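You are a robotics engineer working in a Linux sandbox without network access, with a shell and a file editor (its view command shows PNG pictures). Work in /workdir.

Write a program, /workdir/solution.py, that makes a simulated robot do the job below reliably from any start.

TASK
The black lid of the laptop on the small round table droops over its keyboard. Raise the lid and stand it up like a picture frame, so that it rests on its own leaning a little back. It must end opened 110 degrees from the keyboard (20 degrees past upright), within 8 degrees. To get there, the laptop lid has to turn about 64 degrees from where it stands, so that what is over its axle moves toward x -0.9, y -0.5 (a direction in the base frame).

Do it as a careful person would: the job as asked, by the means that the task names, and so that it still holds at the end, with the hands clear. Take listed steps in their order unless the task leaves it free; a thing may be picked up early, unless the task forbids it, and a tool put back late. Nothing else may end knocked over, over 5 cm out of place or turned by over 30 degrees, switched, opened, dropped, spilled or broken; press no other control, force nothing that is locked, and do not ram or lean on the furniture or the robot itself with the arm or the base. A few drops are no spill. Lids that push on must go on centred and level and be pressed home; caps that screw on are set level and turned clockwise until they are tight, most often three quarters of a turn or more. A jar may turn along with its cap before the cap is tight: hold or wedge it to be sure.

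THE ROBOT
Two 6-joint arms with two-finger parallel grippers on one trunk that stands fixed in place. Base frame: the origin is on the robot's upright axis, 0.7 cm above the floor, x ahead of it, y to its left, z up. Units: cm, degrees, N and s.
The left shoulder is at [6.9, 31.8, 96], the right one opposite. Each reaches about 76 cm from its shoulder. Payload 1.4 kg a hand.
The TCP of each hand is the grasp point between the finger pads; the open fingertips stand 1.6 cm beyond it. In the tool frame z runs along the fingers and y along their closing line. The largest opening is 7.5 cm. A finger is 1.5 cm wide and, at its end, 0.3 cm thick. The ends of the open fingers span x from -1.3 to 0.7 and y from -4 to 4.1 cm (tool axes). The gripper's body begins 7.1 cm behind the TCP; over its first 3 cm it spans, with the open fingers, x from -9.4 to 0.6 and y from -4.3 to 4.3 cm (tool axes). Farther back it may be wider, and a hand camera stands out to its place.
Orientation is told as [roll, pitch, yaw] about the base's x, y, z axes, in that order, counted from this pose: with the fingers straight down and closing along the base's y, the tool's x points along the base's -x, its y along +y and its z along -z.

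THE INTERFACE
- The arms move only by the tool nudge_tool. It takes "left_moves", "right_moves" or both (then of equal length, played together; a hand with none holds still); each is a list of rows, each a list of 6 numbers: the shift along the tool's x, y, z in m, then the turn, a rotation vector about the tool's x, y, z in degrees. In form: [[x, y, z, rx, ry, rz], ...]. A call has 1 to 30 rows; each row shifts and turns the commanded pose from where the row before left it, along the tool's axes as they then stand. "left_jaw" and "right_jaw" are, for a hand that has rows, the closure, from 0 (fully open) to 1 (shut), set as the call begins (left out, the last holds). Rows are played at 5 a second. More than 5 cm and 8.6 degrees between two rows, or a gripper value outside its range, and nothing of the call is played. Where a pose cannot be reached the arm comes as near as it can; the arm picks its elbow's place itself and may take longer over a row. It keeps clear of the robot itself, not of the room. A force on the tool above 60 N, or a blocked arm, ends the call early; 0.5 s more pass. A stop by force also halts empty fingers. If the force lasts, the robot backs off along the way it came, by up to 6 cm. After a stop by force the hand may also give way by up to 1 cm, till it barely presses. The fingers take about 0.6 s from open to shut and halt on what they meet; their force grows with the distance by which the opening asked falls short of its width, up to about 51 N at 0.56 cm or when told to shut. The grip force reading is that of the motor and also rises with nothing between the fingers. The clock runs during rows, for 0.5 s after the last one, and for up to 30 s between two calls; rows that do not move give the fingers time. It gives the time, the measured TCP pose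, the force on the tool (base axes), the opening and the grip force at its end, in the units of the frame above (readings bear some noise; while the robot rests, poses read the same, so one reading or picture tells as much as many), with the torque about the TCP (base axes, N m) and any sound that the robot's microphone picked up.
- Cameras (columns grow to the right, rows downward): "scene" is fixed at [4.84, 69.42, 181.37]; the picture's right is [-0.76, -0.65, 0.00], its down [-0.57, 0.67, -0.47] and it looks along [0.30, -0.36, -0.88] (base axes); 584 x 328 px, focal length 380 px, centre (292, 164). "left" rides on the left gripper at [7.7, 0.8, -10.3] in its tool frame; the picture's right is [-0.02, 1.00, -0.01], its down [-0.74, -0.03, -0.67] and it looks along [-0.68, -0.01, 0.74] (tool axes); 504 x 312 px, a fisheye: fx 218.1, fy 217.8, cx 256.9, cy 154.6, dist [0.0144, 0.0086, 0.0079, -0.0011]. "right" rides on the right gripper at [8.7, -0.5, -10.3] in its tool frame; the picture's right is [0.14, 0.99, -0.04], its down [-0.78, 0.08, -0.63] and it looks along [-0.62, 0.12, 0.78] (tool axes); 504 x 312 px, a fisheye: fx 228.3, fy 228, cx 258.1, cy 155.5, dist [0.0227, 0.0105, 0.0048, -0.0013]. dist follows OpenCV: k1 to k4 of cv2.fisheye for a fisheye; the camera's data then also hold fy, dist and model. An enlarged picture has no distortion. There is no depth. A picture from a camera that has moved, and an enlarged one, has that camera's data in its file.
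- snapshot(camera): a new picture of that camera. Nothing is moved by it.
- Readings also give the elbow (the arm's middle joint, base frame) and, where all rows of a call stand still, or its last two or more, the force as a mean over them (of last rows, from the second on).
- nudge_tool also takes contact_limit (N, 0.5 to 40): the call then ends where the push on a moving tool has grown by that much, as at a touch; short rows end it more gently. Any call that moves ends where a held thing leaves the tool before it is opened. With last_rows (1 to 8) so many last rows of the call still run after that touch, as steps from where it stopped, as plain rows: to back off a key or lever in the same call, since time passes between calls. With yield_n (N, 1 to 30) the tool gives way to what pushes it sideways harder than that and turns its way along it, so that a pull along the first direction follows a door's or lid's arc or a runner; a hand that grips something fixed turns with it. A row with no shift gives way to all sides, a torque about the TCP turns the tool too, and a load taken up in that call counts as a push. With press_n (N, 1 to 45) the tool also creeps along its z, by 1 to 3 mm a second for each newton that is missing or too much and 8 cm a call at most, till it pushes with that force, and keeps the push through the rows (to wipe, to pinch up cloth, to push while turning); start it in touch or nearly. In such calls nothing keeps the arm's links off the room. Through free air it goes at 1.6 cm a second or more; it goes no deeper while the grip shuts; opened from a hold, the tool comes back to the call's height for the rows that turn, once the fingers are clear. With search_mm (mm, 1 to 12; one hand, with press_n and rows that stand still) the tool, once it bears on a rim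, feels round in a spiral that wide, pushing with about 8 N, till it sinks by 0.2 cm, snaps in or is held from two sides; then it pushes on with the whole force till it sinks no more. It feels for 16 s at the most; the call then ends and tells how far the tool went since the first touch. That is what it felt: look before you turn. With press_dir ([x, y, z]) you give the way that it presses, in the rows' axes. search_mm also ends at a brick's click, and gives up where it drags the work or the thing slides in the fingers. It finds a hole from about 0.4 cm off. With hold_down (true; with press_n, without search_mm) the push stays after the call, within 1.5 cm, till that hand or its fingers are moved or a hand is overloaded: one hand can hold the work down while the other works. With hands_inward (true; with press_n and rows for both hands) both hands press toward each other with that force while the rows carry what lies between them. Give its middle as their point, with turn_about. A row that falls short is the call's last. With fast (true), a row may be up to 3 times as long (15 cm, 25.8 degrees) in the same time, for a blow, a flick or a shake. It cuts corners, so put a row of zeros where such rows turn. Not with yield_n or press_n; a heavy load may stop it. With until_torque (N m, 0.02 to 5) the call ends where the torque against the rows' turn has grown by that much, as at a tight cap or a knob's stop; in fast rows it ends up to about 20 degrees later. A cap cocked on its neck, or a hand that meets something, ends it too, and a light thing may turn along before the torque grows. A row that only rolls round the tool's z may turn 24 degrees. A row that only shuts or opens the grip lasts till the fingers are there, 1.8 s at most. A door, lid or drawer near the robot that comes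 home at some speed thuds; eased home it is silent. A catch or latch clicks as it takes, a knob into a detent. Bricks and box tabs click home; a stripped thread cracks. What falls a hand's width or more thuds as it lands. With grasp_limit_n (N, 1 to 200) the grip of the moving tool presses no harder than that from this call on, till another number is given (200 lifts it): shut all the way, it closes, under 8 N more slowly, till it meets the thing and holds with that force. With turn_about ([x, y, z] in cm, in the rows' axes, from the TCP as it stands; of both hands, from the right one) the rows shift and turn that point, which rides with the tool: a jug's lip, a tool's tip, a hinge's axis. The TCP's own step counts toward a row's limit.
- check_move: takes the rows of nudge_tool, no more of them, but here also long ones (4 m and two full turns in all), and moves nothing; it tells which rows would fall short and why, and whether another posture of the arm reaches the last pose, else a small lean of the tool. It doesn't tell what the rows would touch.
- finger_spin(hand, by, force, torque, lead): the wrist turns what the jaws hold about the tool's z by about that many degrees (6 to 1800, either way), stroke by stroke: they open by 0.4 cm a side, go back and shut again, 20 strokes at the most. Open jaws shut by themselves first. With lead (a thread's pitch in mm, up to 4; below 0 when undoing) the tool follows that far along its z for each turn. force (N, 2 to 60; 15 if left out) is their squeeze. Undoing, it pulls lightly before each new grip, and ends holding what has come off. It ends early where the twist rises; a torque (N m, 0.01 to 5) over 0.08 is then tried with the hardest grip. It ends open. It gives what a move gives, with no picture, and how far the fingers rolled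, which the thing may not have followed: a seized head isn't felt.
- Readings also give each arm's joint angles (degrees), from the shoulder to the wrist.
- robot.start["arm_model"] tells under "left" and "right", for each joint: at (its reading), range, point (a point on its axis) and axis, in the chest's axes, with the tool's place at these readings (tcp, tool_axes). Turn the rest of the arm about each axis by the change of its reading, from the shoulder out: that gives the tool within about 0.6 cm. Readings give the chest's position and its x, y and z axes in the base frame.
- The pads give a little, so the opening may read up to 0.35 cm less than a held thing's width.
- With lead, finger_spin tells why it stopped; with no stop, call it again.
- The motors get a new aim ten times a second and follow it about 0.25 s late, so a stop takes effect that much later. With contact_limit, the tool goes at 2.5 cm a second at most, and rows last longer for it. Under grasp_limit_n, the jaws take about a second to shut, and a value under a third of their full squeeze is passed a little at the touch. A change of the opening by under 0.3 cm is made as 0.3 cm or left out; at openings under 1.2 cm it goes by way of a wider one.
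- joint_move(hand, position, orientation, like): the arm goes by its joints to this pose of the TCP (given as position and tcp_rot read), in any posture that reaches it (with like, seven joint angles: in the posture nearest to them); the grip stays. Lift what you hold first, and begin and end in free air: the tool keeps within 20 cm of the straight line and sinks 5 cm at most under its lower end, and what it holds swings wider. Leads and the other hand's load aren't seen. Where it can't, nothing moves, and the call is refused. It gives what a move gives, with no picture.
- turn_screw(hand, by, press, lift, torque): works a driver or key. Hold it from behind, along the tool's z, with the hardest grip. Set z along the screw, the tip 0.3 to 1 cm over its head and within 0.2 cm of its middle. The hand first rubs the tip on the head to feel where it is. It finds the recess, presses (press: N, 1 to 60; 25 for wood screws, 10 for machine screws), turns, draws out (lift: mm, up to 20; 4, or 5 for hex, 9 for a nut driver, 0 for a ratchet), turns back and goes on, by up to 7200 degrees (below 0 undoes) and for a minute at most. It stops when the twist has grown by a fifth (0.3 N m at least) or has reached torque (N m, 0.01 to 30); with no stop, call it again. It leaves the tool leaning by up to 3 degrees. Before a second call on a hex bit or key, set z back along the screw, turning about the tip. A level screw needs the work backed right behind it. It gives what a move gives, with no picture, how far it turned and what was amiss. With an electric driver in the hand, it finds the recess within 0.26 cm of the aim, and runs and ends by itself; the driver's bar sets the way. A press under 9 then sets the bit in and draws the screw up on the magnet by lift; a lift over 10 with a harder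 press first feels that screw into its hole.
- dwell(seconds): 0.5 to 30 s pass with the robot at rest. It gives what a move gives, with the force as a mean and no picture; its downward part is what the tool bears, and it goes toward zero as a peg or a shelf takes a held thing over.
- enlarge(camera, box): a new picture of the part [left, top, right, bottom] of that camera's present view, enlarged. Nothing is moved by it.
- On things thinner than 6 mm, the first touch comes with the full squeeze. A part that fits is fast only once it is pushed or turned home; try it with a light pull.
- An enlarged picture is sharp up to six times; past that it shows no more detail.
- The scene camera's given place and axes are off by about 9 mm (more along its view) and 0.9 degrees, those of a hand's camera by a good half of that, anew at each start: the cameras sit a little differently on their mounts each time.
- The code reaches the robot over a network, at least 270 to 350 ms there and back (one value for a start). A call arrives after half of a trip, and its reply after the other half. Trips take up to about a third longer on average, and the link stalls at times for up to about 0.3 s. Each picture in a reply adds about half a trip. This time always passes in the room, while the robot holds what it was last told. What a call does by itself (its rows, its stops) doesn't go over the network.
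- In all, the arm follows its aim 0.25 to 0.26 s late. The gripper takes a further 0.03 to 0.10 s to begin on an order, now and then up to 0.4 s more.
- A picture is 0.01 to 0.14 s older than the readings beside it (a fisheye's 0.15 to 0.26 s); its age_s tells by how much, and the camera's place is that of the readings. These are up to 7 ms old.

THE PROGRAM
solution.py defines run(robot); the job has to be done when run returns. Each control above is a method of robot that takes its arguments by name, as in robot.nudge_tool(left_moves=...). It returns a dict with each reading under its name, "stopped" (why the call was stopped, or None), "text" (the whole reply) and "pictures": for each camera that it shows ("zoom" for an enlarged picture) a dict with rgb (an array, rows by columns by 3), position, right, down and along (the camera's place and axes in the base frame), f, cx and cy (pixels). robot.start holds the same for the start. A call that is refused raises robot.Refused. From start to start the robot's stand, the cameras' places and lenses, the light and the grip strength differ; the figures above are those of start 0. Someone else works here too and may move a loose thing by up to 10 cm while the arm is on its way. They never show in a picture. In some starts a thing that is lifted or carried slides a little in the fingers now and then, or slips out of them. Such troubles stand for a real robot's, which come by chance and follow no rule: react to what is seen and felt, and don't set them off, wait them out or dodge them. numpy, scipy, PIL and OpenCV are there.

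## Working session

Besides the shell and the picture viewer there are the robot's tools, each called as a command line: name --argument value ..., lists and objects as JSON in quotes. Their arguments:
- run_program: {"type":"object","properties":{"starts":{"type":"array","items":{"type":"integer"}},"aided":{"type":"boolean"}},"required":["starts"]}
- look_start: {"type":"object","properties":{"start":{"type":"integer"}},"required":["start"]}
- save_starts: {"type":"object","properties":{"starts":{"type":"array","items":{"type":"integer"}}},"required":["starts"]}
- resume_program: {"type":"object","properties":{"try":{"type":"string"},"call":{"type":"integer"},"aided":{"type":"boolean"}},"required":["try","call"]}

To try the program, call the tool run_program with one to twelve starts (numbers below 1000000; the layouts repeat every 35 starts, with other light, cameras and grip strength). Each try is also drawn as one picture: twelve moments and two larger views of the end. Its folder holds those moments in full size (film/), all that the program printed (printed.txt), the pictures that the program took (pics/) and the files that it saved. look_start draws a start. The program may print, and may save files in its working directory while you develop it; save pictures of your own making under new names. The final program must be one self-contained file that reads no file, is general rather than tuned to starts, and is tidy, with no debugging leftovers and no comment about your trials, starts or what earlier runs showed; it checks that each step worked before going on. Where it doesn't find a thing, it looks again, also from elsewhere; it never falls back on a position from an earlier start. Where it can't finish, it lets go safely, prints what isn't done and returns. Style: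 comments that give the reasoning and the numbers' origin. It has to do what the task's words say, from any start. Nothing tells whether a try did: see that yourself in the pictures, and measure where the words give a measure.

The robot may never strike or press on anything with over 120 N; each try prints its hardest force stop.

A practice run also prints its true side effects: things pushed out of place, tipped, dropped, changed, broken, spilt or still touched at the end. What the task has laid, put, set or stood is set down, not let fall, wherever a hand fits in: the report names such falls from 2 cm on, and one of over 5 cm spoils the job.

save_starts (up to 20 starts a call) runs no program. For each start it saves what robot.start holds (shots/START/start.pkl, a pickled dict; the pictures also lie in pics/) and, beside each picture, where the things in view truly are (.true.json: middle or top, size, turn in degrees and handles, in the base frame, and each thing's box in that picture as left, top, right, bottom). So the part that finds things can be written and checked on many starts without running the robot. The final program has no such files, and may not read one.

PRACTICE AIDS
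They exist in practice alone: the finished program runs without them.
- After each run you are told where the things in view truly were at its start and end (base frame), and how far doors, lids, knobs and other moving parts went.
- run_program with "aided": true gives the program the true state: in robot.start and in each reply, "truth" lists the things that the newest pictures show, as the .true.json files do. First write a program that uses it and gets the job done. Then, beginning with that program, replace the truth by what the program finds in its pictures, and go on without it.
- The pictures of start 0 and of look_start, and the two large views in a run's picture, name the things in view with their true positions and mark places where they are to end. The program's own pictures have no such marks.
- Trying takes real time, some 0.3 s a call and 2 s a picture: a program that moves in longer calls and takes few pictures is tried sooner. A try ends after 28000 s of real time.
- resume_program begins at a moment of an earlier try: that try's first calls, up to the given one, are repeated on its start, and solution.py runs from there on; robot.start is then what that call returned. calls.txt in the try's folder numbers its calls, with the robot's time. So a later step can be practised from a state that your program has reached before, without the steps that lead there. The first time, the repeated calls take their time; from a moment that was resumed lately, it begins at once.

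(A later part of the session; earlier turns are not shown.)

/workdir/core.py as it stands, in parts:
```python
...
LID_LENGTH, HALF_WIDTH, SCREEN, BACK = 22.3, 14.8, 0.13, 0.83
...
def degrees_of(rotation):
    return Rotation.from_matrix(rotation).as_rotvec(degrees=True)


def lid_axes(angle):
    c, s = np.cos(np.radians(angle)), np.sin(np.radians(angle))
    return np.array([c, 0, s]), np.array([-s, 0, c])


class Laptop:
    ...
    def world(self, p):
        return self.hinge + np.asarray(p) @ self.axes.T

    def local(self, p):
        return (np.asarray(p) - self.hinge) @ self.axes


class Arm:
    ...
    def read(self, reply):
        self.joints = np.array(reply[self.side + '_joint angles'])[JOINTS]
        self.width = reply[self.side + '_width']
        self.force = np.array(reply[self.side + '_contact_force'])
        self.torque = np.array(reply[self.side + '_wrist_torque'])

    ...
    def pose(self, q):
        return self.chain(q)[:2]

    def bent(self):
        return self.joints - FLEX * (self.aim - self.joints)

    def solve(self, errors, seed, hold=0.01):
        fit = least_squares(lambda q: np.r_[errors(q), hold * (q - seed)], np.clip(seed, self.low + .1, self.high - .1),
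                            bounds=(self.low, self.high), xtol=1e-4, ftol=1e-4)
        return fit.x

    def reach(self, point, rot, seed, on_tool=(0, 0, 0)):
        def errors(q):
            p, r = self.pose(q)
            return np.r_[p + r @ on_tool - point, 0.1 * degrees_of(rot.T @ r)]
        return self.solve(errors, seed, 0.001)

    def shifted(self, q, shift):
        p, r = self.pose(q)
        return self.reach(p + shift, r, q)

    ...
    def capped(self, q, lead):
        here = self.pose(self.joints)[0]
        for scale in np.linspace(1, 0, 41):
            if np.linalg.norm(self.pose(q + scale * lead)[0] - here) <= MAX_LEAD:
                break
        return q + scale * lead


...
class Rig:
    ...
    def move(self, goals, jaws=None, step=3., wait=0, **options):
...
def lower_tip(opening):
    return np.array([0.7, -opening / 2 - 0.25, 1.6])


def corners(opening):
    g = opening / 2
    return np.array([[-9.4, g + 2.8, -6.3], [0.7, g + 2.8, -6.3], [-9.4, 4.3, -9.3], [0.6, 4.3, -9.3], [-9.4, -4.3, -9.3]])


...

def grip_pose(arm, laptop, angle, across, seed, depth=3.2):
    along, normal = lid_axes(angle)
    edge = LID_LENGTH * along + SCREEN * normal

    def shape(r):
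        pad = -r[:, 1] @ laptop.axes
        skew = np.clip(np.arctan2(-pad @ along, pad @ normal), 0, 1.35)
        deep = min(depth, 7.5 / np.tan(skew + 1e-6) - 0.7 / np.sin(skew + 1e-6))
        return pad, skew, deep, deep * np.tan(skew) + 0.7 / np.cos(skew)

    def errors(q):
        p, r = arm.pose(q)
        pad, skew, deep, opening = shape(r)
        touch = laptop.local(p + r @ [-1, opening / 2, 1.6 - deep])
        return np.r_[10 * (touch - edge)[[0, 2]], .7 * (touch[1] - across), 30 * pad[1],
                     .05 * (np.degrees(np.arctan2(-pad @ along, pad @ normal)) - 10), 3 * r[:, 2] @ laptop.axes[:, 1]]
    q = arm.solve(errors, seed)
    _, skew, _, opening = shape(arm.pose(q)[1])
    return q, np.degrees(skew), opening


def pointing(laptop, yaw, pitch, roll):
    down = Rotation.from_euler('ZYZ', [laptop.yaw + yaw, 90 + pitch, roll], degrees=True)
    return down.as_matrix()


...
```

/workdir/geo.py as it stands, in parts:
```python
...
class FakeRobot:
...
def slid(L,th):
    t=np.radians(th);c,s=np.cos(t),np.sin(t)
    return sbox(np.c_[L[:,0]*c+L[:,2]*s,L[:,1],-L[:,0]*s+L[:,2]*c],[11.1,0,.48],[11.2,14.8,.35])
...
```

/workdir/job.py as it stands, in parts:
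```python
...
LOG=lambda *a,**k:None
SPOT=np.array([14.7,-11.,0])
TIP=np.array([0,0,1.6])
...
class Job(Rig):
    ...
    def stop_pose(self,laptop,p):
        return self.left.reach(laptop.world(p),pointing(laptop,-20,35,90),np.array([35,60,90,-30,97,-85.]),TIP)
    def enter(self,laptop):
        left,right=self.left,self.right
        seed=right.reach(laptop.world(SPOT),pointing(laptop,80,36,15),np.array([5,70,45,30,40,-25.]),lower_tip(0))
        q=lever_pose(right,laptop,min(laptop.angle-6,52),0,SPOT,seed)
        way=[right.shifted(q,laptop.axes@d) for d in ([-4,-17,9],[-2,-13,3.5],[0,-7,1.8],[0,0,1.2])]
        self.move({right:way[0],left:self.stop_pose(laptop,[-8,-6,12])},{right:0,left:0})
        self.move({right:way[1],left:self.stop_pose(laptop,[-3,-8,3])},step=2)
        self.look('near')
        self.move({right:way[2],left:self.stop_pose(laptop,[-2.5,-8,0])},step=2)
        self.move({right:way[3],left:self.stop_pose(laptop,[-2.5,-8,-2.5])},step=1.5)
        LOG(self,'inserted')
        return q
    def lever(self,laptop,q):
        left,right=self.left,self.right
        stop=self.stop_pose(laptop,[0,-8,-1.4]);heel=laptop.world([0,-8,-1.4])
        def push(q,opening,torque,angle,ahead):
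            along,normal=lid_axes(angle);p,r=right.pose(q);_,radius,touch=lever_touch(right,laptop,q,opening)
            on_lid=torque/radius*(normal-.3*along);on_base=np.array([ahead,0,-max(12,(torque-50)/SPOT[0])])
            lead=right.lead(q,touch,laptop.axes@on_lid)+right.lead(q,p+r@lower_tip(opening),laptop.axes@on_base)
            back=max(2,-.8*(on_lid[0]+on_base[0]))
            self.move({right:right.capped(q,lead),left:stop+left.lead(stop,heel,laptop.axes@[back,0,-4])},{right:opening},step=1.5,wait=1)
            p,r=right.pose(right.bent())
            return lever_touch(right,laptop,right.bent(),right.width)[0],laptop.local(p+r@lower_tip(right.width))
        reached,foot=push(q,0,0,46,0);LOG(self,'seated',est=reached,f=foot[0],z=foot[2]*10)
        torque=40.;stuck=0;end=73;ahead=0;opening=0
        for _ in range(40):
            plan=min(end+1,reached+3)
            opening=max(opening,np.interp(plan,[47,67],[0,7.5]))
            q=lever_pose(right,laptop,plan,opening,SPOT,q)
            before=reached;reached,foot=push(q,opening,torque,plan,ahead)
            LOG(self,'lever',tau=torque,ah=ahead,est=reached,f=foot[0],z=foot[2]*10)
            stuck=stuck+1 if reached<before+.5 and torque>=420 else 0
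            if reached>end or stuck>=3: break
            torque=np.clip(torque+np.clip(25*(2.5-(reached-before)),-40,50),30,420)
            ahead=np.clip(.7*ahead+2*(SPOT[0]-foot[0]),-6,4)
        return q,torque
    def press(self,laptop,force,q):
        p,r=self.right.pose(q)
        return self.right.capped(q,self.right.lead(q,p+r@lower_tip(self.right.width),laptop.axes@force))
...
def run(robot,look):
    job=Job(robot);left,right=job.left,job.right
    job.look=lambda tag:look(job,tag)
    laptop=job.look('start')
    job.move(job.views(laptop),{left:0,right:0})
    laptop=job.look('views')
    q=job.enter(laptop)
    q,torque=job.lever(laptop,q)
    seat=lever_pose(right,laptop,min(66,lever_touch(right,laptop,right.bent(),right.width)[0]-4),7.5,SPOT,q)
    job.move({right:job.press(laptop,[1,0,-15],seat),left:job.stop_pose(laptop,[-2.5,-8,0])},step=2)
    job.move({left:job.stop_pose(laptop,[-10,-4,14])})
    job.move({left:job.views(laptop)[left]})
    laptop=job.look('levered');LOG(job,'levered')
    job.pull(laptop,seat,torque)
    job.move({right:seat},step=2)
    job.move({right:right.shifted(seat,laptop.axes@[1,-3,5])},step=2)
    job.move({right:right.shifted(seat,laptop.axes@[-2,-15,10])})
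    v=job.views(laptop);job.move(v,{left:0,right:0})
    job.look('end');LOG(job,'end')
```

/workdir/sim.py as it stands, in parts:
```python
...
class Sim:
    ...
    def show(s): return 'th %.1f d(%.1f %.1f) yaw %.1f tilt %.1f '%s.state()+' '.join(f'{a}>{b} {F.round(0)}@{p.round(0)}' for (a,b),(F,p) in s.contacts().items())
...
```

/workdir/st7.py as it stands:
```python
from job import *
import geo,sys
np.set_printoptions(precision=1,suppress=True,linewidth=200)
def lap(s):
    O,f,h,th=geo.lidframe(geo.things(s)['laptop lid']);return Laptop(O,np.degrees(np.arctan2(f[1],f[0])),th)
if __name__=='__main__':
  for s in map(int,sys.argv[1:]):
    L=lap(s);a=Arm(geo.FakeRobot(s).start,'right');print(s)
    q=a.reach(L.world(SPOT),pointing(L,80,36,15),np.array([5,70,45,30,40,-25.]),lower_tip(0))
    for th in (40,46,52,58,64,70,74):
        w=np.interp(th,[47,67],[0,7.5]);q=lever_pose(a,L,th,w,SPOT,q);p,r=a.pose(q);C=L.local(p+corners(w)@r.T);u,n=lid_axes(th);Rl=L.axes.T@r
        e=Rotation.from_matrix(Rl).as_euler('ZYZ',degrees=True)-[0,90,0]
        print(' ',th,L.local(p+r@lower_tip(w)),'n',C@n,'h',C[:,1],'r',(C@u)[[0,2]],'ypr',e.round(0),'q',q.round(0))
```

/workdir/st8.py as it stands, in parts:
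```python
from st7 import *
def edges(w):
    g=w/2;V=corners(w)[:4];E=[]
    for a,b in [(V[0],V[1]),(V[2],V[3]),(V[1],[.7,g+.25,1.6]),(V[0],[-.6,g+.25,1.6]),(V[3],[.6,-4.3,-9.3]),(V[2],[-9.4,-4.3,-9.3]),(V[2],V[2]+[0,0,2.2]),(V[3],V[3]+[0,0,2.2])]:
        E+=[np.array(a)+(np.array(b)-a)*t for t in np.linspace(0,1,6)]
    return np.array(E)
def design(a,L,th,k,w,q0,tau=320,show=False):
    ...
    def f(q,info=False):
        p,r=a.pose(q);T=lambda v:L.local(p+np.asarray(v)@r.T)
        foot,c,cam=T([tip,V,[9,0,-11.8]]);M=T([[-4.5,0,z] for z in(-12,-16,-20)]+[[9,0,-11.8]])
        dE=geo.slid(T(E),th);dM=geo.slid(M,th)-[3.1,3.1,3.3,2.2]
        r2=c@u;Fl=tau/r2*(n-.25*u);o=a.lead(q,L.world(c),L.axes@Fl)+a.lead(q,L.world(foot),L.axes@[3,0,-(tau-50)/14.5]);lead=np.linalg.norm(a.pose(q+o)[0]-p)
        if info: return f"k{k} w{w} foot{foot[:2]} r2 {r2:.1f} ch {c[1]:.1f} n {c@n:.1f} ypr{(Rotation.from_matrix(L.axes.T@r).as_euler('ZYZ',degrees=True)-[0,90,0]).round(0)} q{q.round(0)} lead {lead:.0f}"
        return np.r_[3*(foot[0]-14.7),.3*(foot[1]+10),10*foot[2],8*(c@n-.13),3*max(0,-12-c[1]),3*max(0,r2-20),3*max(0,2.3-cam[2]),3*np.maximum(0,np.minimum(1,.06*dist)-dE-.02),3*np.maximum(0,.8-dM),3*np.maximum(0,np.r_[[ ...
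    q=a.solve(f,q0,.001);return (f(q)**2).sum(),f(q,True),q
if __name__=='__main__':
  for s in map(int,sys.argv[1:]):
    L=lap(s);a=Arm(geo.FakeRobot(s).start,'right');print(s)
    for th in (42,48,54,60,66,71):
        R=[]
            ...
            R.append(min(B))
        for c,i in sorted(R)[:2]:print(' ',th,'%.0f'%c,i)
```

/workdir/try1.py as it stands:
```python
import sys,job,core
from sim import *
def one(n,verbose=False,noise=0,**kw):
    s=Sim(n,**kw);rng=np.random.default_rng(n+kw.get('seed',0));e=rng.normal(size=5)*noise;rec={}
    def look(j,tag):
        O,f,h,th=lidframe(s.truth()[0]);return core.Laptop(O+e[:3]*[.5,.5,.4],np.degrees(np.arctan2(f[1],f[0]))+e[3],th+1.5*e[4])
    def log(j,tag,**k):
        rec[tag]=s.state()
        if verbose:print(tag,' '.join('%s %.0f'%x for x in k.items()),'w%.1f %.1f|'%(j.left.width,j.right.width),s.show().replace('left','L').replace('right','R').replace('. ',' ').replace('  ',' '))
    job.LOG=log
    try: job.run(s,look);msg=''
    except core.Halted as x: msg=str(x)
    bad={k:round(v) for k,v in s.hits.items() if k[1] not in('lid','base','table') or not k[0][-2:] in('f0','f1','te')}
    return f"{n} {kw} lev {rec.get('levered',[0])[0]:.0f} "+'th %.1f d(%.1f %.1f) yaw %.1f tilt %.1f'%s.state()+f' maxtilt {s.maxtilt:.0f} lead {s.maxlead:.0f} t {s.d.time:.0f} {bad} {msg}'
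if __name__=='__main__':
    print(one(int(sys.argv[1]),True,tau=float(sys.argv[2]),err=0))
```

```bash
cd /workdir && python - <<'EOF'
s=open('core.py').read()
a=s.index("def corners(");b=s.index("def grip_pose(")
s=s[:a]+'''def upper_heel(opening):
    return np.array([-9.4, opening / 2 + 2.8, -6.3])


def outline(opening):
    heel, tip = upper_heel(opening), lower_tip(opening) * [1, -1, 1]
    ends = [(heel, [.7, *heel[1:]]), ([.7, *heel[1:]], tip), (heel, tip), ([-9.4, 4.3, -9.3], [.6, 4.3, -9.3]),
            ([.6, 4.3, -9.3], [.6, -4.3, -9.3]), ([-9.4, 4.3, -9.3], [-9.4, -4.3, -9.3])]
    return np.vstack([np.linspace(a, b, 6) for a, b in ends])


def lid_distance(points, angle):
    along, normal = lid_axes(angle)
    beyond = np.abs(np.c_[points @ along - LID_LENGTH / 2, points[:, 1], points @ normal - (SCREEN + BACK) / 2])
    beyond -= [LID_LENGTH / 2, HALF_WIDTH, (BACK - SCREEN) / 2]
    return np.linalg.norm(np.maximum(beyond, 0), axis=1) + np.minimum(beyond.max(axis=1), 0)


def lever_pose(arm, laptop, angle, opening, spot, seed):
    along, normal = lid_axes(angle)
    tip, heel, edges = lower_tip(opening), upper_heel(opening), outline(opening)
    margins = np.minimum(1, .1 * np.linalg.norm(edges - heel, axis=1))
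    bulk = np.array([[-4.5, 0, -12], [-4.5, 0, -16], [-4.5, 0, -20], [9, 0, -11.8]])

    def errors(q):
        p, r = arm.pose(q)
        place = lambda v: laptop.local(p + np.asarray(v) @ r.T)
        foot, other, touch = place([tip, tip * [1, -1, 1], heel])
        return np.r_[3 * (foot[0] - spot[0]), 2 * (foot[1] - spot[1]), 10 * foot[2], 8 * (touch @ normal - SCREEN),
                     3 * max(0, 3.5 - HALF_WIDTH - touch[1]), 3 * max(0, touch @ along - 19.5), .3 * (touch @ along - 20),
                     3 * max(0, 2.3 - place(bulk)[3, 2]), 3 * max(0, opening / 15 - other[2]),
                     3 * np.maximum(0, margins - lid_distance(place(edges), angle)),
                     3 * np.maximum(0, 4 - lid_distance(place(bulk), angle)), 4 * (r[:, 2] @ laptop.axes - [0, .75, -.66])]
    return arm.solve(errors, seed, 0.02)


def lever_touch(arm, laptop, q, opening):
    p, r = arm.pose(q)
    touch = laptop.local(p + r @ upper_heel(opening))
    radius = np.hypot(touch[0], touch[2])
    return np.degrees(np.arctan2(touch[2], touch[0]) - SCREEN / radius), radius, laptop.world(touch)


'''+s[b:]
open('core.py','w').write(s)
s=open('job.py').read()
s=s.replace("SPOT=np.array([14.7,-11.,0])","SPOT=np.array([14.7,-11.3,0])").replace("[47,67]","[46,64]").replace("pointing(laptop,80,36,15)","pointing(laptop,70,40,10)")
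open('job.py','w').write(s)
s=open('st7.py').read()
s=s.replace("[47,67]","[46,64]").replace("pointing(L,80,36,15)","pointing(L,70,40,10)").replace("C=L.local(p+corners(w)@r.T)","C=L.local(p+np.array([upper_heel(w),[.7,w/2+2.8,-6.3],[-9.4,4.3,-9.3],[.6,4.3,-9.3]])@r.T)")
open('st7.py','w').write(s)
EOF
python st7.py 3 33 | sed 's/  */ /g';  python try1.py 8 3 | cut -c1-230 | sed 's/Lf1>table [^R]*Lf0>base/L/'
```

```text
3
 40 [ 14.7 -11.5 -0.1] n [ 0.2 -2. 3.3 1.1] h [-11. -15.4 -12.3 -16.7] r [20.1 20. ] ypr [67. 40. 18.] q [ 3. 64. 64. 13. 55. -18.]
 46 [ 14.6 -11.3 0. ] n [ 0.1 -4.4 2.6 -1.8] h [-10.7 -17. -12.8 -19.1] r [18. 18.3] ypr [87. 40. 4.] q [ 2. 76. 37. 43. 44. -54.]
 52 [ 14.6 -11.3 0. ] n [ 0.1 -3.6 1.6 -2.1] h [-10.5 -16.8 -12.8 -19. ] r [16.7 18. ] ypr [88. 40. 6.] q [ 3. 73. 45. 39. 44. -53.]
 58 [ 14.6 -11.3 0. ] n [ 0.1 -2.9 -0. -3. ] h [-11. -17.3 -13.4 -19.6] r [16.3 18.4] ypr [95. 38. 11.] q [ 2. 80. 28. 56. 40. -59.]
 64 [ 14.7 -11.3 0. ] n [ 0.1 -1.3 -1.4 -2.9] h [-10.1 -16.6 -12.6 -19. ] r [16.3 18.7] ypr [96. 40. 15.] q [ 3. 78. 32. 56. 41. -55.]
 70 [ 14.6 -11.3 0. ] n [ 0.1 -2.4 -1.6 -4.1] h [-10.9 -17.7 -13. -19.7] r [14.2 16.8] ypr [96. 42. 4.] q [ 3. 73. 42. 51. 44. -67.]
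 74 [ 14.3 -11.3 0.1] n [ 0.1 -2.9 -1.7 -4.6] h [-10.5 -18. -12. -19.5] r [13.2 16. ] ypr [99. 49. 0.] q [ 5. 75. 35. 60. 50. -74.]
33
 40 [ 14.6 -11.4 -0.1] n [ 0.2 -1.5 3.4 1.8] h [-11.4 -14.3 -12.3 -15.1] r [20.1 19.8] ypr [55. 39. 20.] q [ 7. 84. 24. 27. 61. -6.]
 46 [ 14.5 -12. 0. ] n [ 0.1 -2.8 3.2 0.3] h [-10.6 -15.9 -11.9 -17.1] r [17.9 17.6] ypr [61. 39. 3.] q [ 7. 84. 24. 31. 57. -29.]
 52 [ 14.5 -12.2 0. ] n [ 0.2 -2.3 2.2 -0.2] h [-10. -15.5 -12.1 -17.5] r [16.5 17.3] ypr [66. 38. 3.] q [ 7. 83. 24. 33. 53. -33.]
 58 [ 14.8 -12.1 0. ] n [ 0.2 -1.6 1. -0.7] h [ -9.3 -14.8 -11.9 -17.3] r [15.6 17.2] ypr [70. 38. 5.] q [ 7. 83. 24. 35. 51. -34.]
 64 [ 15.2 -11.5 -0. ] n [ 0.1 -0.6 -0.3 -1.1] h [ -7.7 -13.2 -10.8 -16.3] r [15.1 17.2] ypr [71. 38. 6.] q [ 8. 83. 24. 36. 51. -34.]
 70 [ 14.5 -11.4 0. ] n [ 0.1 -0.8 -0.8 -1.6] h [ -8.3 -14.4 -11.2 -17.2] r [13.9 16.2] ypr [75. 39. 1.] q [ 8. 83. 24. 40. 49. -43.]
 74 [ 14.1 -11.3 0.1] n [ 0.1 -1. -1. -2.1] h [ -8.9 -15.2 -11.6 -17.9] r [13.2 15.5] ypr [78. 40. -2.] q [ 8. 83. 24. 42. 48. -50.]
inserted  w-0.0 0.0| th 50.5 d(0.1 1.9) yaw 1.3 tilt 0.0 Lf1>table [ 0 -0 -1.]@[-2 -8 -2.] Rplate>lid [-0 4 -0.]@[ 12 -13 15.]
seated est 41 f 14 z -11 w-0.0 0.0| th 50.5 d(0.1 2.2) yaw 1.4 tilt 0.0 Lf1>table [ 1 0 -3.]@[-0 -8 -2.] Rf0>base [ 1  4 -12.]@[ 15 -13 -0.]
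lever tau 40 ah 0 est 41 f 14 z -12 w-0.0 0.0| th 50.5 d(0.1 2.2) yaw 1.4 tilt 0.0 Lf1>table [ 1 0 -3.]@[-0 -8 -2.] Rf0>base [ -0  3 -11.]@[ 15 -13 -0.]
lever tau 90 ah 1 est 41 f 14 z -12 w-0.0 -0.0| th 50.5 d(0.1 2.2) yaw 1.4 tilt 0.0 Lf1>table [ 1 0 -3.]@[-0 -7 -2.] Rf0>base [-1 3 -9.]@[ 15 -13 -0.]
lever tau 140 ah 1 est 42 f 14 z -12 w-0.0 -0.0| th 50.5 d(0.1 2.2) yaw 1.4 tilt 0.0 L [ 3 -0 -1.]@[ 0 -7 -1.] Rf0>base [-2 4 -8.]@[ 15 -13 -0.]
lever tau 190 ah 1 est 42 f 14 z -12 w-0.0 0.0| th 50.5 d(0.1 2.2) yaw 1.4 tilt 0.0 L [ 4 -0 -1.]@[ 0 -7 -1.] Rplate>lid [-6 4 2.]@[ 11 -13 13.] Rf0>base [ 0 2 -9.]@[ 15 -13 -0.]
lever tau 240 ah 2 est 42 f 14 z -12 w-0.0 -0.0| th 50.5 d(0.1 2.2) yaw 1.4 tilt 0.0 L [ 7 -0 -1.]@[ 0 -7 -1.] Rplate>lid [-7 4 2.]@[ 11 -13 13.] Rf0>base [-1 2 -8.]@[ 15 -13 -0.]
lever tau 290 ah 2 est 42 f 14 z -15 w-0.0 0.0| th 50.5 d(0.2 2.6) yaw 1.8 tilt 0.0 Lf1>table [ 0 0 -1.]@[-0 -8 -2.] Rf1>table [ -1  2 -11.]@[ 14 -14 -2.] Lf0>base [ 6 -0 -1.]@[ 1 -7 -1.] Rplate>lid [-6 3 3.]@[ 11 -12 12.]
lever tau 340 ah 2 est 46 f 13 z -15 w-0.0 -0.0| th 50.5 d(0.7 3.5) yaw 3.0 tilt 0.0 Rf1>table [ 0  1 -11.]@[ 13 -12 -2.] lid>small parts box [-1 5 -2.]@[-1 18 1.] Lf0>base [ 6 1 -1.]@[ 1 -6 -1.] Rf0>base [-4 4 -0.]@[ 13 -11 -0.]
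lever tau 311 ah 4 est 47 f 13 z -15 w-0.0 1.2| th 50.5 d(0.6 3.4) yaw 2.8 tilt 0.6 Rf1>table [ 0  2 -11.]@[ 13 -13 -2.] lid>small parts box [-0 7 2.]@[-1 18 1.] Lf0>base [ 7 0 -2.]@[ 1 -6 -1.] Rplate>lid [ 0 2 -1.]@[ 10 -11 12.] 
lever tau 342 ah 4 est 49 f 14 z -15 w-0.0 1.8| th 50.5 d(0.6 3.4) yaw 2.6 tilt 2.3 Rf1>table [ -1  4 -14.]@[ 14 -13 -2.] lid>small parts box [ 0 2 -1.]@[-1 18 0.] Lf0>base [ 9 -0 -2.]@[ 1 -6 -1.] Rf0>lid [-8 -0 3.]@[ 10 -11 11.]
lever tau 362 ah 4 est 50 f 14 z -15 w-0.0 2.5| th 50.5 d(0.5 3.4) yaw 2.5 tilt 3.5 Rf1>table [ -1  4 -16.]@[ 14 -13 -2.] Lf0>base [ 8 1 -1.]@[ 1 -6 -1.] Rf0>lid [-7 0 5.]@[ 9 -11 12.]
lever tau 389 ah 4 est 52 f 14 z -15 w-0.0 3.0| th 50.5 d(0.5 3.3) yaw 2.4 tilt 4.6 Lf1>table [ 0 0 -1.]@[ 0 -7 -2.] Rf1>table [ -3  4 -15.]@[ 14 -13 -2.] Lf0>base [10 0 -1.]@[ 1 -6 -1.] Rf0>base [ 0 1 -1.]@[ 11 -12 -0.] Rf0>lid [
lever tau 420 ah 4 est 53 f 14 z -15 w-0.0 3.5| th 50.5 d(0.4 3.3) yaw 2.3 tilt 5.8 Lf1>table [ 0 0 -1.]@[ 0 -7 -2.] Rf1>table [ -3  4 -17.]@[ 14 -13 -2.] lid>small parts box [ 0 1 -0.]@[-1 18 0.] Lf0>base [12 0 -0.]@[ 1 -6 -1.] R
lever tau 420 ah 3 est 54 f 15 z -15 w-0.0 4.0| th 50.5 d(0.4 3.3) yaw 2.2 tilt 6.9 Lf1>table [ 0 0 -1.]@[ 0 -7 -2.] Rf1>table [ -4  3 -17.]@[ 15 -13 -2.] lid>small parts box [ 0 1 -0.]@[-1 18 0.] Lf0>base [13 0 -0.]@[ 1 -6 -1.] R
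lever tau 420 ah 2 est 55 f 15 z -15 w-0.0 4.5| th 50.5 d(0.4 3.3) yaw 2.2 tilt 7.8 Lf1>table [ 0 -0 -2.]@[ 0 -7 -2.] Rf1>table [ -4  2 -16.]@[ 15 -13 -2.] lid>small parts box [-0 5 -2.]@[-1 18 0.] Lf0>base [14 0 -0.]@[ 1 -6 -1.] 
lever tau 420 ah 2 est 56 f 15 z -15 w-0.0 4.9| th 50.5 d(0.4 3.3) yaw 2.3 tilt 9.0 Lf1>table [ 1 0 -2.]@[ 1 -7 -2.] Rf1>table [ -5  4 -20.]@[ 15 -13 -2.] lid>small parts box [-0 2 -1.]@[-1 18 0.] Lf0>base [10 1 3.]@[ 1 -6 -1.] Rf
lever tau 420 ah 1 est 56 f 15 z -15 w-0.0 5.2| th 50.5 d(0.4 3.3) yaw 2.3 tilt 9.6 Lf1>table [ 1 -0 -2.]@[ 1 -7 -2.] Rf1>table [ -2  1 -18.]@[ 15 -13 -2.] lid>small parts box [-0 8 0.]@[-1 18 0.] Lf0>base [14 1 1.]@[ 1 -6 -1.] Rf
lever tau 420 ah 0 est 57 f 15 z -15 w-0.0 5.5| th 50.5 d(0.3 3.3) yaw 2.2 tilt 10.0 Lf1>table [ 1 -0 -2.]@[ 1 -7 -2.] Rf1>table [ -4  2 -18.]@[ 15 -13 -2.] lid>small parts box [0 7 0.]@[-1 18 0.] Lf0>base [15 1 1.]@[ 1 -6 -1.] Rf
lever tau 420 ah -1 est 57 f 15 z -15 w-0.0 5.6| th 50.5 d(0.3 3.3) yaw 2.2 tilt 10.4 Lf1>table [ 0 -0 -2.]@[ 1 -7 -2.] Rf1>table [ -3  1 -18.]@[ 15 -13 -2.] lid>small parts box [0 8 1.]@[-1 18 0.] Lf0>base [16 1 1.]@[ 1 -6 -1.] R
lever tau 420 ah -1 est 57 f 15 z -15 w-0.0 5.8| th 50.5 d(0.3 3.3) yaw 2.2 tilt 10.8 Lf1>table [-0 -1 -2.]@[ 1 -7 -2.] Rf1>table [ -3 -0 -18.]@[ 15 -14 -2.] lid>small parts box [ 0 10 -2.]@[-1 18 0.] Lf0>base [17 1 1.]@[ 1 -6 -1.
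levered  w0.0 5.8| th 50.5 d(1.0 3.9) yaw 5.2 tilt 0.0 Rf1>table [ 0  0 -13.]@[ 13 -13 -2.]
straddle skew 77 w 7 est 46 w7.5 5.8| th 50.5 d(3.5 3.5) yaw 2.3 tilt 0.0 Rf1>table [ 3 -0 -24.]@[ 13 -13 -2.] Lf1>lid [ 3 -1 -4.]@[13 6 14.]
pull plan 50 tau 252 est 46 skew 77 w 7 w0.0 5.8| th 50.5 d(3.5 3.5) yaw 2.2 tilt 0.0 Rf1>table [ 3 -0 -24.]@[ 13 -13 -2.] Rf0>lid [-0 0 0.]@[ 10 -11  8.]
relaxed est 46 w0.0 5.8| th 50.5 d(3.5 3.5) yaw 2.2 tilt 0.0 Rf1>table [ 3 -0 -24.]@[ 13 -13 -2.] Rf0>lid [-0 0 0.]@[ 10 -11  8.]
off  w7.5 5.8| th 50.5 d(3.5 3.5) yaw 2.2 tilt 0.0 Rf1>table [ 3 -0 -24.]@[ 13 -13 -2.] Rf0>lid [-0 0 0.]@[ 10 -11  8.]
end  w-0.0 0.0| th 50.5 d(3.5 3.5) yaw 2.2 tilt 0.0 
8 {'tau': 3.0, 'err': 0} lev 50 th 50.5 d(3.5 3.5) yaw 2.2 tilt 0.0 maxtilt 11 lead 19 t 64 {('lid', 'small parts box'): 19} 
```

```bash
cd /workdir && python - <<'EOF'
s=open('core.py').read()
a=s.index("def lid_distance(");b=s.index("def lever_pose(")
s=s[:a]+'''def lid_distance(points, angle):
    beyond = np.c_[-HALF_WIDTH - points[:, 1], SCREEN - points @ lid_axes(angle)[1]]
    return np.linalg.norm(np.maximum(beyond, 0), axis=1) + np.minimum(beyond.max(axis=1), 0)


'''+s[b:]
open('core.py','w').write(s)
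s=open('st8.py').read()
s=s.replace("V=corners(w)[:4]","V=corners(w)").replace("def edges(w)","def corners(w): return np.array([upper_heel(w),[.7,w/2+2.8,-6.3],[-9.4,4.3,-9.3],[.6,4.3,-9.3]])\ndef edges(w)").replace("geo.slid(","lid_distance(").replace(".3*(foot[1]+10)",".3*(foot[1]+10),3*max(0,-12-foot[1])").replace("(42,48,54,60,66,71)","(41,47,53,59,65,71)").replace("sorted(R)[:2]","sorted(R)[:3]").replace(",.06*dist",",.04*dist")
open('st8.py','w').write(s)
EOF
(python st8.py 33 > /tmp/a.txt & python st8.py 11 > /tmp/b.txt; wait); cat /tmp/a.txt /tmp/b.txt | sed 's/  */ /g; s/\. / /g; s/\.]/]/g'
```

```text
33
 41 16 k1 w3.75 foot[14.7 -9.2] r2 12.5 ch -12.7 n 0.1 ypr[65 20 61] q[ 3 91 24 5 42 37] lead 12
 41 57 k0 w3.75 foot[ 15.2 -11.5] r2 21.3 ch -13.2 n 0.2 ypr[63 28 40] q[ 4 87 24 19 48 11] lead 10
 41 61 k3 w0 foot[15.6 -8.1] r2 11.6 ch -13.2 n 0.3 ypr[56 27 47] q[ 6 90 24 10 54 26] lead 14
 47 22 k0 w3.75 foot[ 14.3 -12.2] r2 19.9 ch -12.5 n -0.0 ypr[67 31 32] q[ 4 85 24 26 46 -3] lead 11
 47 23 k1 w7.5 foot[ 15 -12.1] r2 16.9 ch -12.7 n 0.3 ypr[59 27 74] q[ 2 88 24 15 49 48] lead 12
 47 27 k2 w0 foot[ 15.2 -10.5] r2 20.7 ch -12.5 n 0.2 ypr[53 36 25] q[ 7 85 24 23 61 2] lead 13
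 53 12 k1 w7.5 foot[ 14.6 -10.2] r2 14.4 ch -12.0 n 0.1 ypr[67 21 63] q[ 3 89 24 10 41 37] lead 14
 53 13 k2 w0 foot[ 14.6 -12 ] r2 18.9 ch -11.8 n 0.1 ypr[57 39 9] q[ 7 84 24 30 60 -19] lead 14
 53 26 k3 w3.75 foot[14.6 -8.9] r2 11.6 ch -12.6 n 0.1 ypr[60 32 41] q[ 7 86 24 20 55 15] lead 18
 59 16 k2 w3.75 foot[ 14.6 -12 ] r2 17.7 ch -11.4 n 0.1 ypr[66 39 6] q[ 7 83 24 34 54 -30] lead 16
 59 21 k1 w7.5 foot[ 14.3 -10 ] r2 11.5 ch -12.0 n 0.1 ypr[72 22 45] q[ 4 88 24 16 38 14] lead 17
 59 21 k0 w7.5 foot[ 15.3 -12 ] r2 17.4 ch -8.8 n 0.1 ypr[70 35 17] q[ 6 84 24 32 49 -21] lead 16
 65 20 k0 w7.5 foot[ 14.6 -12 ] r2 15.5 ch -8.8 n 0.1 ypr[74 37 10] q[ 7 83 24 38 48 -33] lead 18
 65 24 k2 w3.75 foot[ 14.3 -12 ] r2 15.7 ch -11.8 n 0.1 ypr[71 40 -6] q[ 7 83 24 38 52 -47] lead 18
 65 38 k1 w7.5 foot[ 13.9 -10.6] r2 9.7 ch -12.0 n -0.0 ypr[74 29 32] q[ 6 85 24 28 42 -6] lead 22
 71 28 k0 w7.5 foot[ 14.3 -12 ] r2 13.8 ch -9.3 n 0.1 ypr[77 39 2] q[ 7 83 24 42 48 -46] lead 20
 71 37 k2 w0 foot[ 14.2 -11.4] r2 12.3 ch -12.0 n 0.1 ypr[ 70 43 -35] q[ 8 83 24 40 55 -76] lead 23
 71 65 k1 w7.5 foot[ 13.3 -11 ] r2 8.6 ch -12.0 n -0.1 ypr[73 36 23] q[ 7 83 24 36 48 -18] lead 26
11
 41 12 k1 w7.5 foot[ 14.8 -10 ] r2 19.4 ch -12.6 n 0.2 ypr[72 25 93] q[-0 89 24 18 40 58] lead 9
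 41 15 k3 w0 foot[14.6 -6 ] r2 12.8 ch -12.5 n 0.1 ypr[72 29 52] q[ 5 89 24 20 46 20] lead 12
 41 34 k0 w3.75 foot[ 14.5 -10.6] r2 21.4 ch -12.4 n 0.1 ypr[81 27 43] q[ 1 87 24 30 36 -2] lead 9
 47 7 k1 w7.5 foot[14.6 -9.4] r2 17.0 ch -12.0 n 0.1 ypr[77 23 76] q[ 1 89 24 18 36 41] lead 11
 47 14 k2 w0 foot[ 14.6 -10.3] r2 20.8 ch -12.0 n 0.2 ypr[74 38 24] q[ 4 84 24 35 50 -17] lead 11
 47 15 k3 w3.75 foot[14.7 -6.6] r2 13.2 ch -12.3 n 0.1 ypr[75 29 50] q[ 5 87 24 23 45 16] lead 14
 53 9 k2 w3.75 foot[ 14.6 -11.1] r2 19.8 ch -12.0 n 0.1 ypr[80 38 20] q[ 4 83 24 42 46 -29] lead 12
 53 11 k1 w7.5 foot[14.6 -9.7] r2 14.3 ch -12.0 n 0.1 ypr[80 25 58] q[ 2 86 24 27 36 17] lead 13
 53 13 k0 w7.5 foot[ 15 -12] r2 20.3 ch -12.2 n 0.1 ypr[86 28 35] q[ 1 85 24 39 34 -17] lead 11
 59 10 k0 w7.5 foot[ 14.7 -12 ] r2 18.2 ch -11.2 n 0.1 ypr[88 33 25] q[ 2 83 24 46 37 -33] lead 12
 59 12 k2 w3.75 foot[ 14.6 -11.3] r2 17.6 ch -12.0 n 0.1 ypr[84 41 5] q[ 5 82 24 47 47 -48] lead 14
 59 20 k1 w7.5 foot[ 14.3 -10.6] r2 11.9 ch -12.0 n 0.1 ypr[81 34 41] q[ 4 83 24 39 43 -6] lead 17
 65 14 k0 w7.5 foot[ 14.6 -12 ] r2 16.0 ch -11.0 n 0.1 ypr[90 37 13] q[ 3 82 24 51 40 -48] lead 15
 65 20 k2 w3.75 foot[ 14.3 -11.9] r2 15.7 ch -12.0 n 0.1 ypr[85 47 -8] q[ 6 81 24 53 52 -65] lead 16
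 65 38 k1 w7.5 foot[ 13.8 -11.2] r2 10.0 ch -12.0 n -0.0 ypr[81 44 28] q[ 7 81 24 47 52 -21] lead 22
 71 20 k0 w7.5 foot[ 14.5 -12 ] r2 14.0 ch -11.9 n 0.1 ypr[93 39 3] q[ 4 82 24 56 42 -63] lead 17
 71 31 k2 w0 foot[ 14.3 -12 ] r2 12.3 ch -12.0 n 0.1 ypr[ 79 58 -42] q[ 9 80 24 56 64 -92] lead 22
 71 63 k1 w7.5 foot[ 13.3 -11.6] r2 8.5 ch -12.0 n -0.1 ypr[78 53 15] q[ 10 79 24 52 61 -32] lead 26
```

```bash
cd /workdir && cat > st9.py <<'EOF'
from st7 import *
from st8 import edges,corners
TAB=np.array([[0,0,74,25,68],[1,7.5,74,25,66],[2,7.5,82,34,24],[3,7.5,88,41,-1]])
def pose(a,L,s,q,spot=(14.7,-10.5,0)):
    w,y,p,r=[np.interp(s,TAB[:,0],TAB[:,i]) for i in(1,2,3,4)]
    return a.reach(L.world(spot),pointing(L,y,p,r),q,lower_tip(w)),w
if __name__=='__main__':
  for s in map(int,sys.argv[1:]):
    L=lap(s);a=Arm(geo.FakeRobot(s).start,'right');print(s);q=np.array([5,70,45,30,40,25.])
    for t in (0,.5,1,1.25,1.5,1.75,2,2.33,2.67,3):
        q,w=pose(a,L,t,q);p,r=a.pose(q);T=lambda v:L.local(p+np.asarray(v)@r.T);C=T(corners(w));ang=np.degrees(np.arctan2(C[:,2],C[:,0]))-.5
        E=T(edges(w));E=E[E[:,1]>-14.8];ea=(np.degrees(np.arctan2(E[:,2],E[:,0]))-.5).max();g=w/2
        low=T([[.7,-g-2.8,-6.3],[.6,-4.3,-7.1],[9,0,-11.8],[.7,g+.25,1.6]])[:,2]
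        e=Rotation.from_matrix(L.axes.T@r).as_euler('ZYZ',degrees=True)-[0,90,0]
        print(' ',t,T(lower_tip(w)),'ang',ang.round(0),'%.0f'%ea,'h',C[:,1].round(0),'r',np.hypot(C[:2,0],C[:2,2]).round(0),'low',low,'ypr',e.round(0),'e%.0f'%q[2])
EOF
python st9.py 3 33 | sed 's/  */ /g; s/\. / /g; s/\.]/]/g'
```

```text
3
 0 [ 14.7 -10.5 0 ] ang [23 26 30 37] 21 h [-17 -16 -19 -18] r [23 13] low [1.2 0.3 3.1 0.4] ypr [74 25 68] e58
 0.5 [ 14.7 -10.5 -0 ] ang [31 39 34 44] 39 h [-15 -14 -18 -17] r [24 14] low [1.2 1.9 4.5 3.5] ypr [74 25 67] e61
 1 [ 14.7 -10.5 -0 ] ang [39 51 38 49] 51 h [-13 -12 -17 -16] r [25 16] low [1.2 3.5 5.9 6.6] ypr [74 25 66] e63
 1.25 [ 14.7 -10.5 -0 ] ang [44 54 43 52] 54 h [-11 -12 -15 -16] r [24 14] low [1.7 3.8 4.9 5.9] ypr [76 27 55] e63
 1.5 [ 14.7 -10.5 -0 ] ang [48 57 47 53] 57 h [-10 -12 -14 -16] r [22 12] low [2.3 4.2 4 4.9] ypr [78 29 45] e62
 1.75 [ 14.7 -10.5 -0 ] ang [53 59 51 55] 59 h [ -9 -13 -13 -16] r [20 11] low [2.9 4.5 3.2 3.9] ypr [80 32 34] e62
 2 [ 14.7 -10.5 -0 ] ang [59 60 56 55] 60 h [ -9 -13 -12 -16] r [18 9] low [3.6 4.8 2.6 2.7] ypr [82 34 24] e63
 2.33 [ 14.7 -10.5 -0 ] ang [63 59 59 54] 63 h [ -9 -14 -12 -17] r [17 8] low [4.1 5.2 2.4 1.7] ypr [84 36 16] e62
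 2.67 [ 14.7 -10.5 -0 ] ang [67 56 63 52] 67 h [ -9 -15 -12 -18] r [15 7] low [4.7 5.5 2.3 0.8] ypr [86 39 7] e62
 3 [ 14.7 -10.5 -0 ] ang [72 51 67 49] 72 h [-10 -16 -12 -18] r [13 6] low [ 5.2 5.8 2.5 -0.1] ypr [88 41 -1] e61
33
 0 [ 14.4 -10.5 0 ] ang [26 27 34 41] 21 h [-18 -16 -20 -17] r [22 12] low [ 0.8 -0.1 1.7 0.4] ypr [64 22 63] e24
 0.5 [ 14.5 -10.5 0 ] ang [35 42 38 47] 42 h [-16 -14 -19 -17] r [22 13] low [0.8 1.5 3.1 3.5] ypr [65 22 62] e24
 1 [ 14.5 -10.5 0 ] ang [42 54 42 53] 54 h [-14 -12 -18 -16] r [24 14] low [0.8 3 4.6 6.6] ypr [67 22 62] e24
 1.25 [ 14.5 -10.5 0 ] ang [47 57 46 55] 57 h [-12 -12 -16 -16] r [22 13] low [1.4 3.3 3.4 5.7] ypr [69 24 51] e24
 1.5 [ 14.5 -10.5 0 ] ang [52 59 51 57] 59 h [-11 -12 -14 -16] r [21 11] low [2 3.7 2.4 4.6] ypr [71 26 40] e24
 1.75 [ 14.5 -10.5 0 ] ang [57 61 55 58] 61 h [-10 -12 -13 -16] r [19 9] low [2.6 4.1 1.7 3.4] ypr [73 28 29] e24
 2 [ 14.5 -10.5 -0 ] ang [62 62 60 58] 62 h [ -9 -13 -12 -16] r [17 8] low [3.3 4.4 1.2 2.2] ypr [75 31 19] e24
 2.33 [ 14.5 -10.5 -0 ] ang [66 61 63 57] 66 h [ -9 -14 -12 -17] r [15 7] low [3.9 4.8 1 1.1] ypr [76 33 10] e24
 2.67 [ 14.5 -10.5 -0 ] ang [71 58 67 54] 71 h [ -9 -15 -12 -17] r [14 6] low [4.6 5.1 1.1 0.1] ypr [78 36 1] e24
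 3 [ 14.5 -10.5 -0 ] ang [76 51 71 51] 76 h [ -9 -16 -12 -18] r [12 5] low [ 5.1 5.5 1.3 -0.9] ypr [79 38 -8] e24
```

```bash
cd /workdir && python - <<'EOF'
s=open('core.py').read()
a=s.index("def upper_heel(");b=s.index("def grip_pose(")
s=s[:a]+'''# stage, opening, yaw, pitch, roll
LEVER = np.array([[0, 0, 74, 26, 68], [1, 7.5, 74, 26, 66], [2, 7.5, 82, 35, 22], [3, 7.5, 88, 42, 1]])


def lever_pose(arm, laptop, stage, spot, seed):
    opening, yaw, pitch, roll = (np.interp(stage, LEVER[:, 0], column) for column in LEVER.T[1:])
    wanted = pointing(laptop, yaw, pitch, roll)

    def errors(q):
        p, r = arm.pose(q)
        return np.r_[2 * (p + r @ lower_tip(opening) - laptop.world(spot)), 30 * (r[2, 1] - wanted[2, 1]),
                     [5, 5, 10] * (r[:, 2] - wanted[:, 2])]
    return arm.solve(errors, seed, 0.002), opening


'''+s[b:]
open('core.py','w').write(s)
s=open('job.py').read()
s=s.replace("SPOT=np.array([14.7,-11.3,0])","SPOT=np.array([14.7,-10.5,0])")
a=s.index("    def enter(self");b=s.index("    def press(")
s=s[:a]+'''    def enter(self,laptop):
        left,right=self.left,self.right
        q=lever_pose(right,laptop,0,SPOT,np.array([5,70,45,20,45,25.]))[0]
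        way=[right.shifted(q,laptop.axes@d) for d in ([-4,-14,11],[-2,-10,4.5],[-.5,-4,3],[0,0,1.7])]
        self.move({right:way[0],left:self.stop_pose(laptop,[-8,-6,12])},{right:0,left:0})
        self.move({right:way[1],left:self.stop_pose(laptop,[-3,-8,3])},step=2)
        self.look('near')
        self.move({right:way[2],left:self.stop_pose(laptop,[-2.5,-8,0])},step=2)
        self.move({right:way[3],left:self.stop_pose(laptop,[-2.5,-8,-2.5])},step=1.5)
        LOG(self,'inserted')
        return q
    def lever(self,laptop,q):
        left,right=self.left,self.right
        stop=self.stop_pose(laptop,[0,-8,-1.4]);heel=laptop.world([0,-8,-1.4]);spot=SPOT.copy()
        def push(q,opening,back,down,roll):
            p,r=right.pose(q)
            lead=right.lead(q,p+r@lower_tip(opening),laptop.axes@[-back,0,-down],-laptop.axes[:,1]*roll)
            self.move({right:right.capped(q,lead),left:stop+left.lead(stop,heel,laptop.axes@[max(2,back-3),0,-4])},{right:opening},step=1.5,wait=1)
            p1,r1=right.pose(right.bent())
            return degrees_of(r1@r.T)@laptop.axes[:,1],laptop.local(p1+r1@lower_tip(right.width))-spot
        lag,off=push(q,0,0,10,0);LOG(self,'seated',lag=lag,f=off[0]*10,z=off[2]*10)
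        spot[2]=off[2]
        back=roll=hold=0.;stage=np.interp(laptop.angle,[46,56],[.4,.8]);waited=0
        while waited<4:
            q,opening=lever_pose(right,laptop,stage,spot,q)
            lag,off=push(q,opening,back,11+.25*back+hold,roll)
            LOG(self,'lever',s=stage*100,back=back,roll=roll*100,hold=hold,lag=lag,f=off[0]*10,z=off[2]*10)
            more=np.clip(.1*lag,-.5,.5)
            roll=np.clip(roll+more,0,4);back=np.clip(back+6*more+np.clip(2.5*off[0],-4,4),0,32);hold=np.clip(hold+4*(off[2]-.2),0,10)
            waited+=1
            if stage==3 and lag<3 and off[0]<.7: break
            if stage<3 and lag<7 and off[0]<1: stage,waited=min(3,stage+(.15 if stage<1 else .25)),0
        return q,max(60,roll*100)
'''+s[b:]
s=s.replace("seat=lever_pose(right,laptop,min(66,lever_touch(right,laptop,right.bent(),right.width)[0]-4),7.5,SPOT,q)","seat=lever_pose(right,laptop,2.3,SPOT,q)[0]")
open('job.py','w').write(s)
s=open('try1.py').read()
s=s.replace("s.show().replace('left','L').replace('right','R').replace('. ',' ').replace('  ',' ')","re.sub(r'\\S*>table \\[.*?\\]@\\[.*?\\]|left|right|\\.(?=[ \\]])','',s.show()).replace('  ',' ').replace('[ ','[')").replace("import sys,","import re,sys,")
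open('try1.py','w').write(s)
EOF
python try1.py 33 3 | cut -c1-210 | sed 's/  */ /g'
```

```text
inserted w-0.0 0.0| th 45.7 d(0.0 0.0) yaw -0.0 tilt 0.0 
seated lag 1 f -2 z -0 w-0.0 -0.0| th 45.7 d(-0.0 0.0) yaw 0.0 tilt 0.0 f1>base [1 2 -11]@[14 -11 -0]
lever s 40 back 0 roll 0 hold 0 lag 1 f -2 z -0 w-0.0 3.0| th 45.7 d(-0.0 -0.0) yaw -0.0 tilt 0.0 f1>base [1 1 -12]@[14 -11 -0]
lever s 55 back 0 roll 12 hold 0 lag 1 f -2 z -0 w-0.0 4.1| th 45.7 d(-0.0 -0.0) yaw -0.0 tilt 0.0 f1>base [1 1 -12]@[14 -11 -0]
lever s 70 back 0 roll 19 hold 0 lag 1 f -2 z -0 w-0.0 5.2| th 45.7 d(-0.0 -0.0) yaw -0.0 tilt 0.0 f0>lid [-2 1 2]@[10 -14 10] f1>base [3 0 -13]@[14 -11 -0]
lever s 85 back 0 roll 26 hold 0 lag -0 f 1 z -0 w-0.0 6.2| th 47.8 d(-0.0 -0.0) yaw -0.1 tilt 0.0 f0>lid [-8 4 10]@[9 -13 11] f1>base [6 -2 -20]@[15 -11 -0]
lever s 100 back 0 roll 25 hold 0 lag -1 f 5 z -0 w-0.0 7.3| th 50.2 d(-0.0 -0.0) yaw -0.2 tilt 0.0 f0>base [2 -0 -1]@[0 -8 -1] f0>lid [-7 3 7]@[9 -13 12] f1>base [5 -3 -18]@[15 -11 -0]
lever s 125 back 1 roll 20 hold 0 lag -1 f 14 z -0 w-0.0 7.4| th 50.2 d(-0.0 -0.0) yaw -0.2 tilt 0.0 f0>base [3 -0 -1]@[0 -8 -1] f0>lid [-11 1 5]@[9 -12 11] f1>base [4 -2 -15]@[16 -12 -0]
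lever s 125 back 4 roll 14 hold 0 lag -1 f 13 z -0 w-0.0 7.4| th 50.2 d(-0.0 -0.0) yaw -0.2 tilt 0.0 f0>base [5 -0 -2]@[0 -8 -1] f0>lid [-11 2 5]@[9 -12 11] f1>base [1 -3 -16]@[16 -12 -0]
lever s 125 back 7 roll 8 hold 0 lag -1 f 13 z -0 w-0.0 7.4| th 50.2 d(-0.0 -0.0) yaw -0.3 tilt 0.0 f0>base [9 -1 -3]@[0 -8 -1] f0>lid [-10 2 6]@[9 -12 11] f1>base [-2 -2 -18]@[16 -12 -0]
lever s 125 back 10 roll 3 hold 0 lag -0 f 13 z -0 w-0.0 7.4| th 50.2 d(-0.0 -0.0) yaw -0.4 tilt 0.0 f0>base [13 -1 -3]@[0 -8 -1] f0>lid [-10 2 6]@[9 -12 11] f1>base [-5 -1 -19]@[16 -12 -0]
levered w0.0 7.4| th 51.0 d(-1.3 -0.6) yaw -4.1 tilt 0.0 f0>lid [-13 4 6]@[10 -10 15] f1>base [6 -3 -21]@[16 -13 -0]
straddle skew 77 w 7 est 52 w7.5 7.3| th 50.9 d(-1.3 -0.6) yaw -4.1 tilt 0.0 f1>lid [4 -1 -5]@[9 2 14] f0>lid [-12 3 5]@[10 -10 15] f1>base [8 -3 -29]@[16 -13 -0]
pull plan 51 tau 36 est 52 skew 77 w 7 w0.0 7.3| th 51.0 d(-1.3 -0.6) yaw -4.1 tilt 0.0 f0>lid [5 -1 -8]@[10 1 15] f0>lid [-13 5 7]@[10 -10 15] f1>base [8 -4 -30]@[16 -13 -0]
relaxed est 52 w0.0 7.3| th 51.0 d(-1.3 -0.6) yaw -4.1 tilt 0.0 f0>lid [-13 5 8]@[10 -10 15] f1>base [8 -4 -31]@[16 -13 -0]
off w7.5 7.3| th 51.0 d(-1.2 -0.6) yaw -4.2 tilt 0.0 f0>lid [-13 5 9]@[10 -10 15] f1>base [9 -4 -32]@[16 -13 -0]
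end w0.0 0.0| th 51.0 d(-4.2 -1.7) yaw -13.2 tilt 0.0 
33 {'tau': 3.0, 'err': 0} lev 51 th 51.0 d(-4.2 -1.7) yaw -13.2 tilt 0.0 maxtilt 0 lead 20 t 55 {} 
```

```bash
cd /workdir && sed -i 's/^LEVER = .*/LEVER = np.array([[0, 0, 74, 26, 68], [1, 7.5, 74, 26, 66], [2, 0, 76, 36, 32], [3, 0, 80, 42, 14], [4, 4, 84, 41, 12], [5, 7.5, 86, 39, 11], [6, 7.5, 88, 42, 1]])/' core.py && cat > st9.py <<'EOF'
from st7 import *
from st8 import edges,corners
if __name__=='__main__':
  for s in map(int,sys.argv[1:]):
    L=lap(s);a=Arm(geo.FakeRobot(s).start,'right');print(s);q=np.array([5,70,45,30,40,25.])
    for t in (0,1,2,2.5,3,4,5,6):
        q,w=lever_pose(a,L,t,SPOT,q);p,r=a.pose(q);T=lambda v:L.local(p+np.asarray(v)@r.T);C=T(corners(w));ang=np.degrees(np.arctan2(C[:,2],C[:,0]))-.5
        E=T(edges(w));E=E[E[:,1]>-14.8];ea=(np.degrees(np.arctan2(E[:,2],E[:,0]))-.5).max();g=w/2
        low=T([[.7,-g-2.8,-6.3],[.6,-4.3,-7.1],[9,0,-11.8],[.7,g+.25,1.6]])[:,2]
        M=T([[-4.5,0,z] for z in(-11,-14,-17,-20)]);e=Rotation.from_matrix(L.axes.T@r).as_euler('ZYZ',degrees=True)-[0,90,0]
        print(' ',t,T(lower_tip(w)),'ang',ang.round(0),'%.0f'%ea,'h',C[:,1].round(0),'r',np.hypot(C[:3,0],C[:3,2]).round(0),'low',low,'mot %.1f'%(lid_distance(M,max(ea,46)).min()-3.1),'ypr',e.round(0),'e%.0f'%q[2])
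EOF
python st9.py 3 8 33 | sed 's/  */ /g; s/\. / /g; s/\.]/]/g'
```

```text
3Traceback (most recent call last):
  File "/workdir/st9.py", line 7, in <module>
    q,w=lever_pose(a,L,t,SPOT,q);p,r=a.pose(q);T=lambda v:L.local(p+np.asarray(v)@r.T);C=T(corners(w));ang=np.degrees(np.arctan2(C[:,2],C[:,0]))-.5
                                                                                           ~~~~~~~^^^
  File "/workdir/st8.py", line 2, in corners
    def corners(w): return np.array([upper_heel(w),[.7,w/2+2.8,-6.3],[-9.4,4.3,-9.3],[.6,4.3,-9.3]])
                                     ^^^^^^^^^^
NameError: name 'upper_heel' is not defined
```

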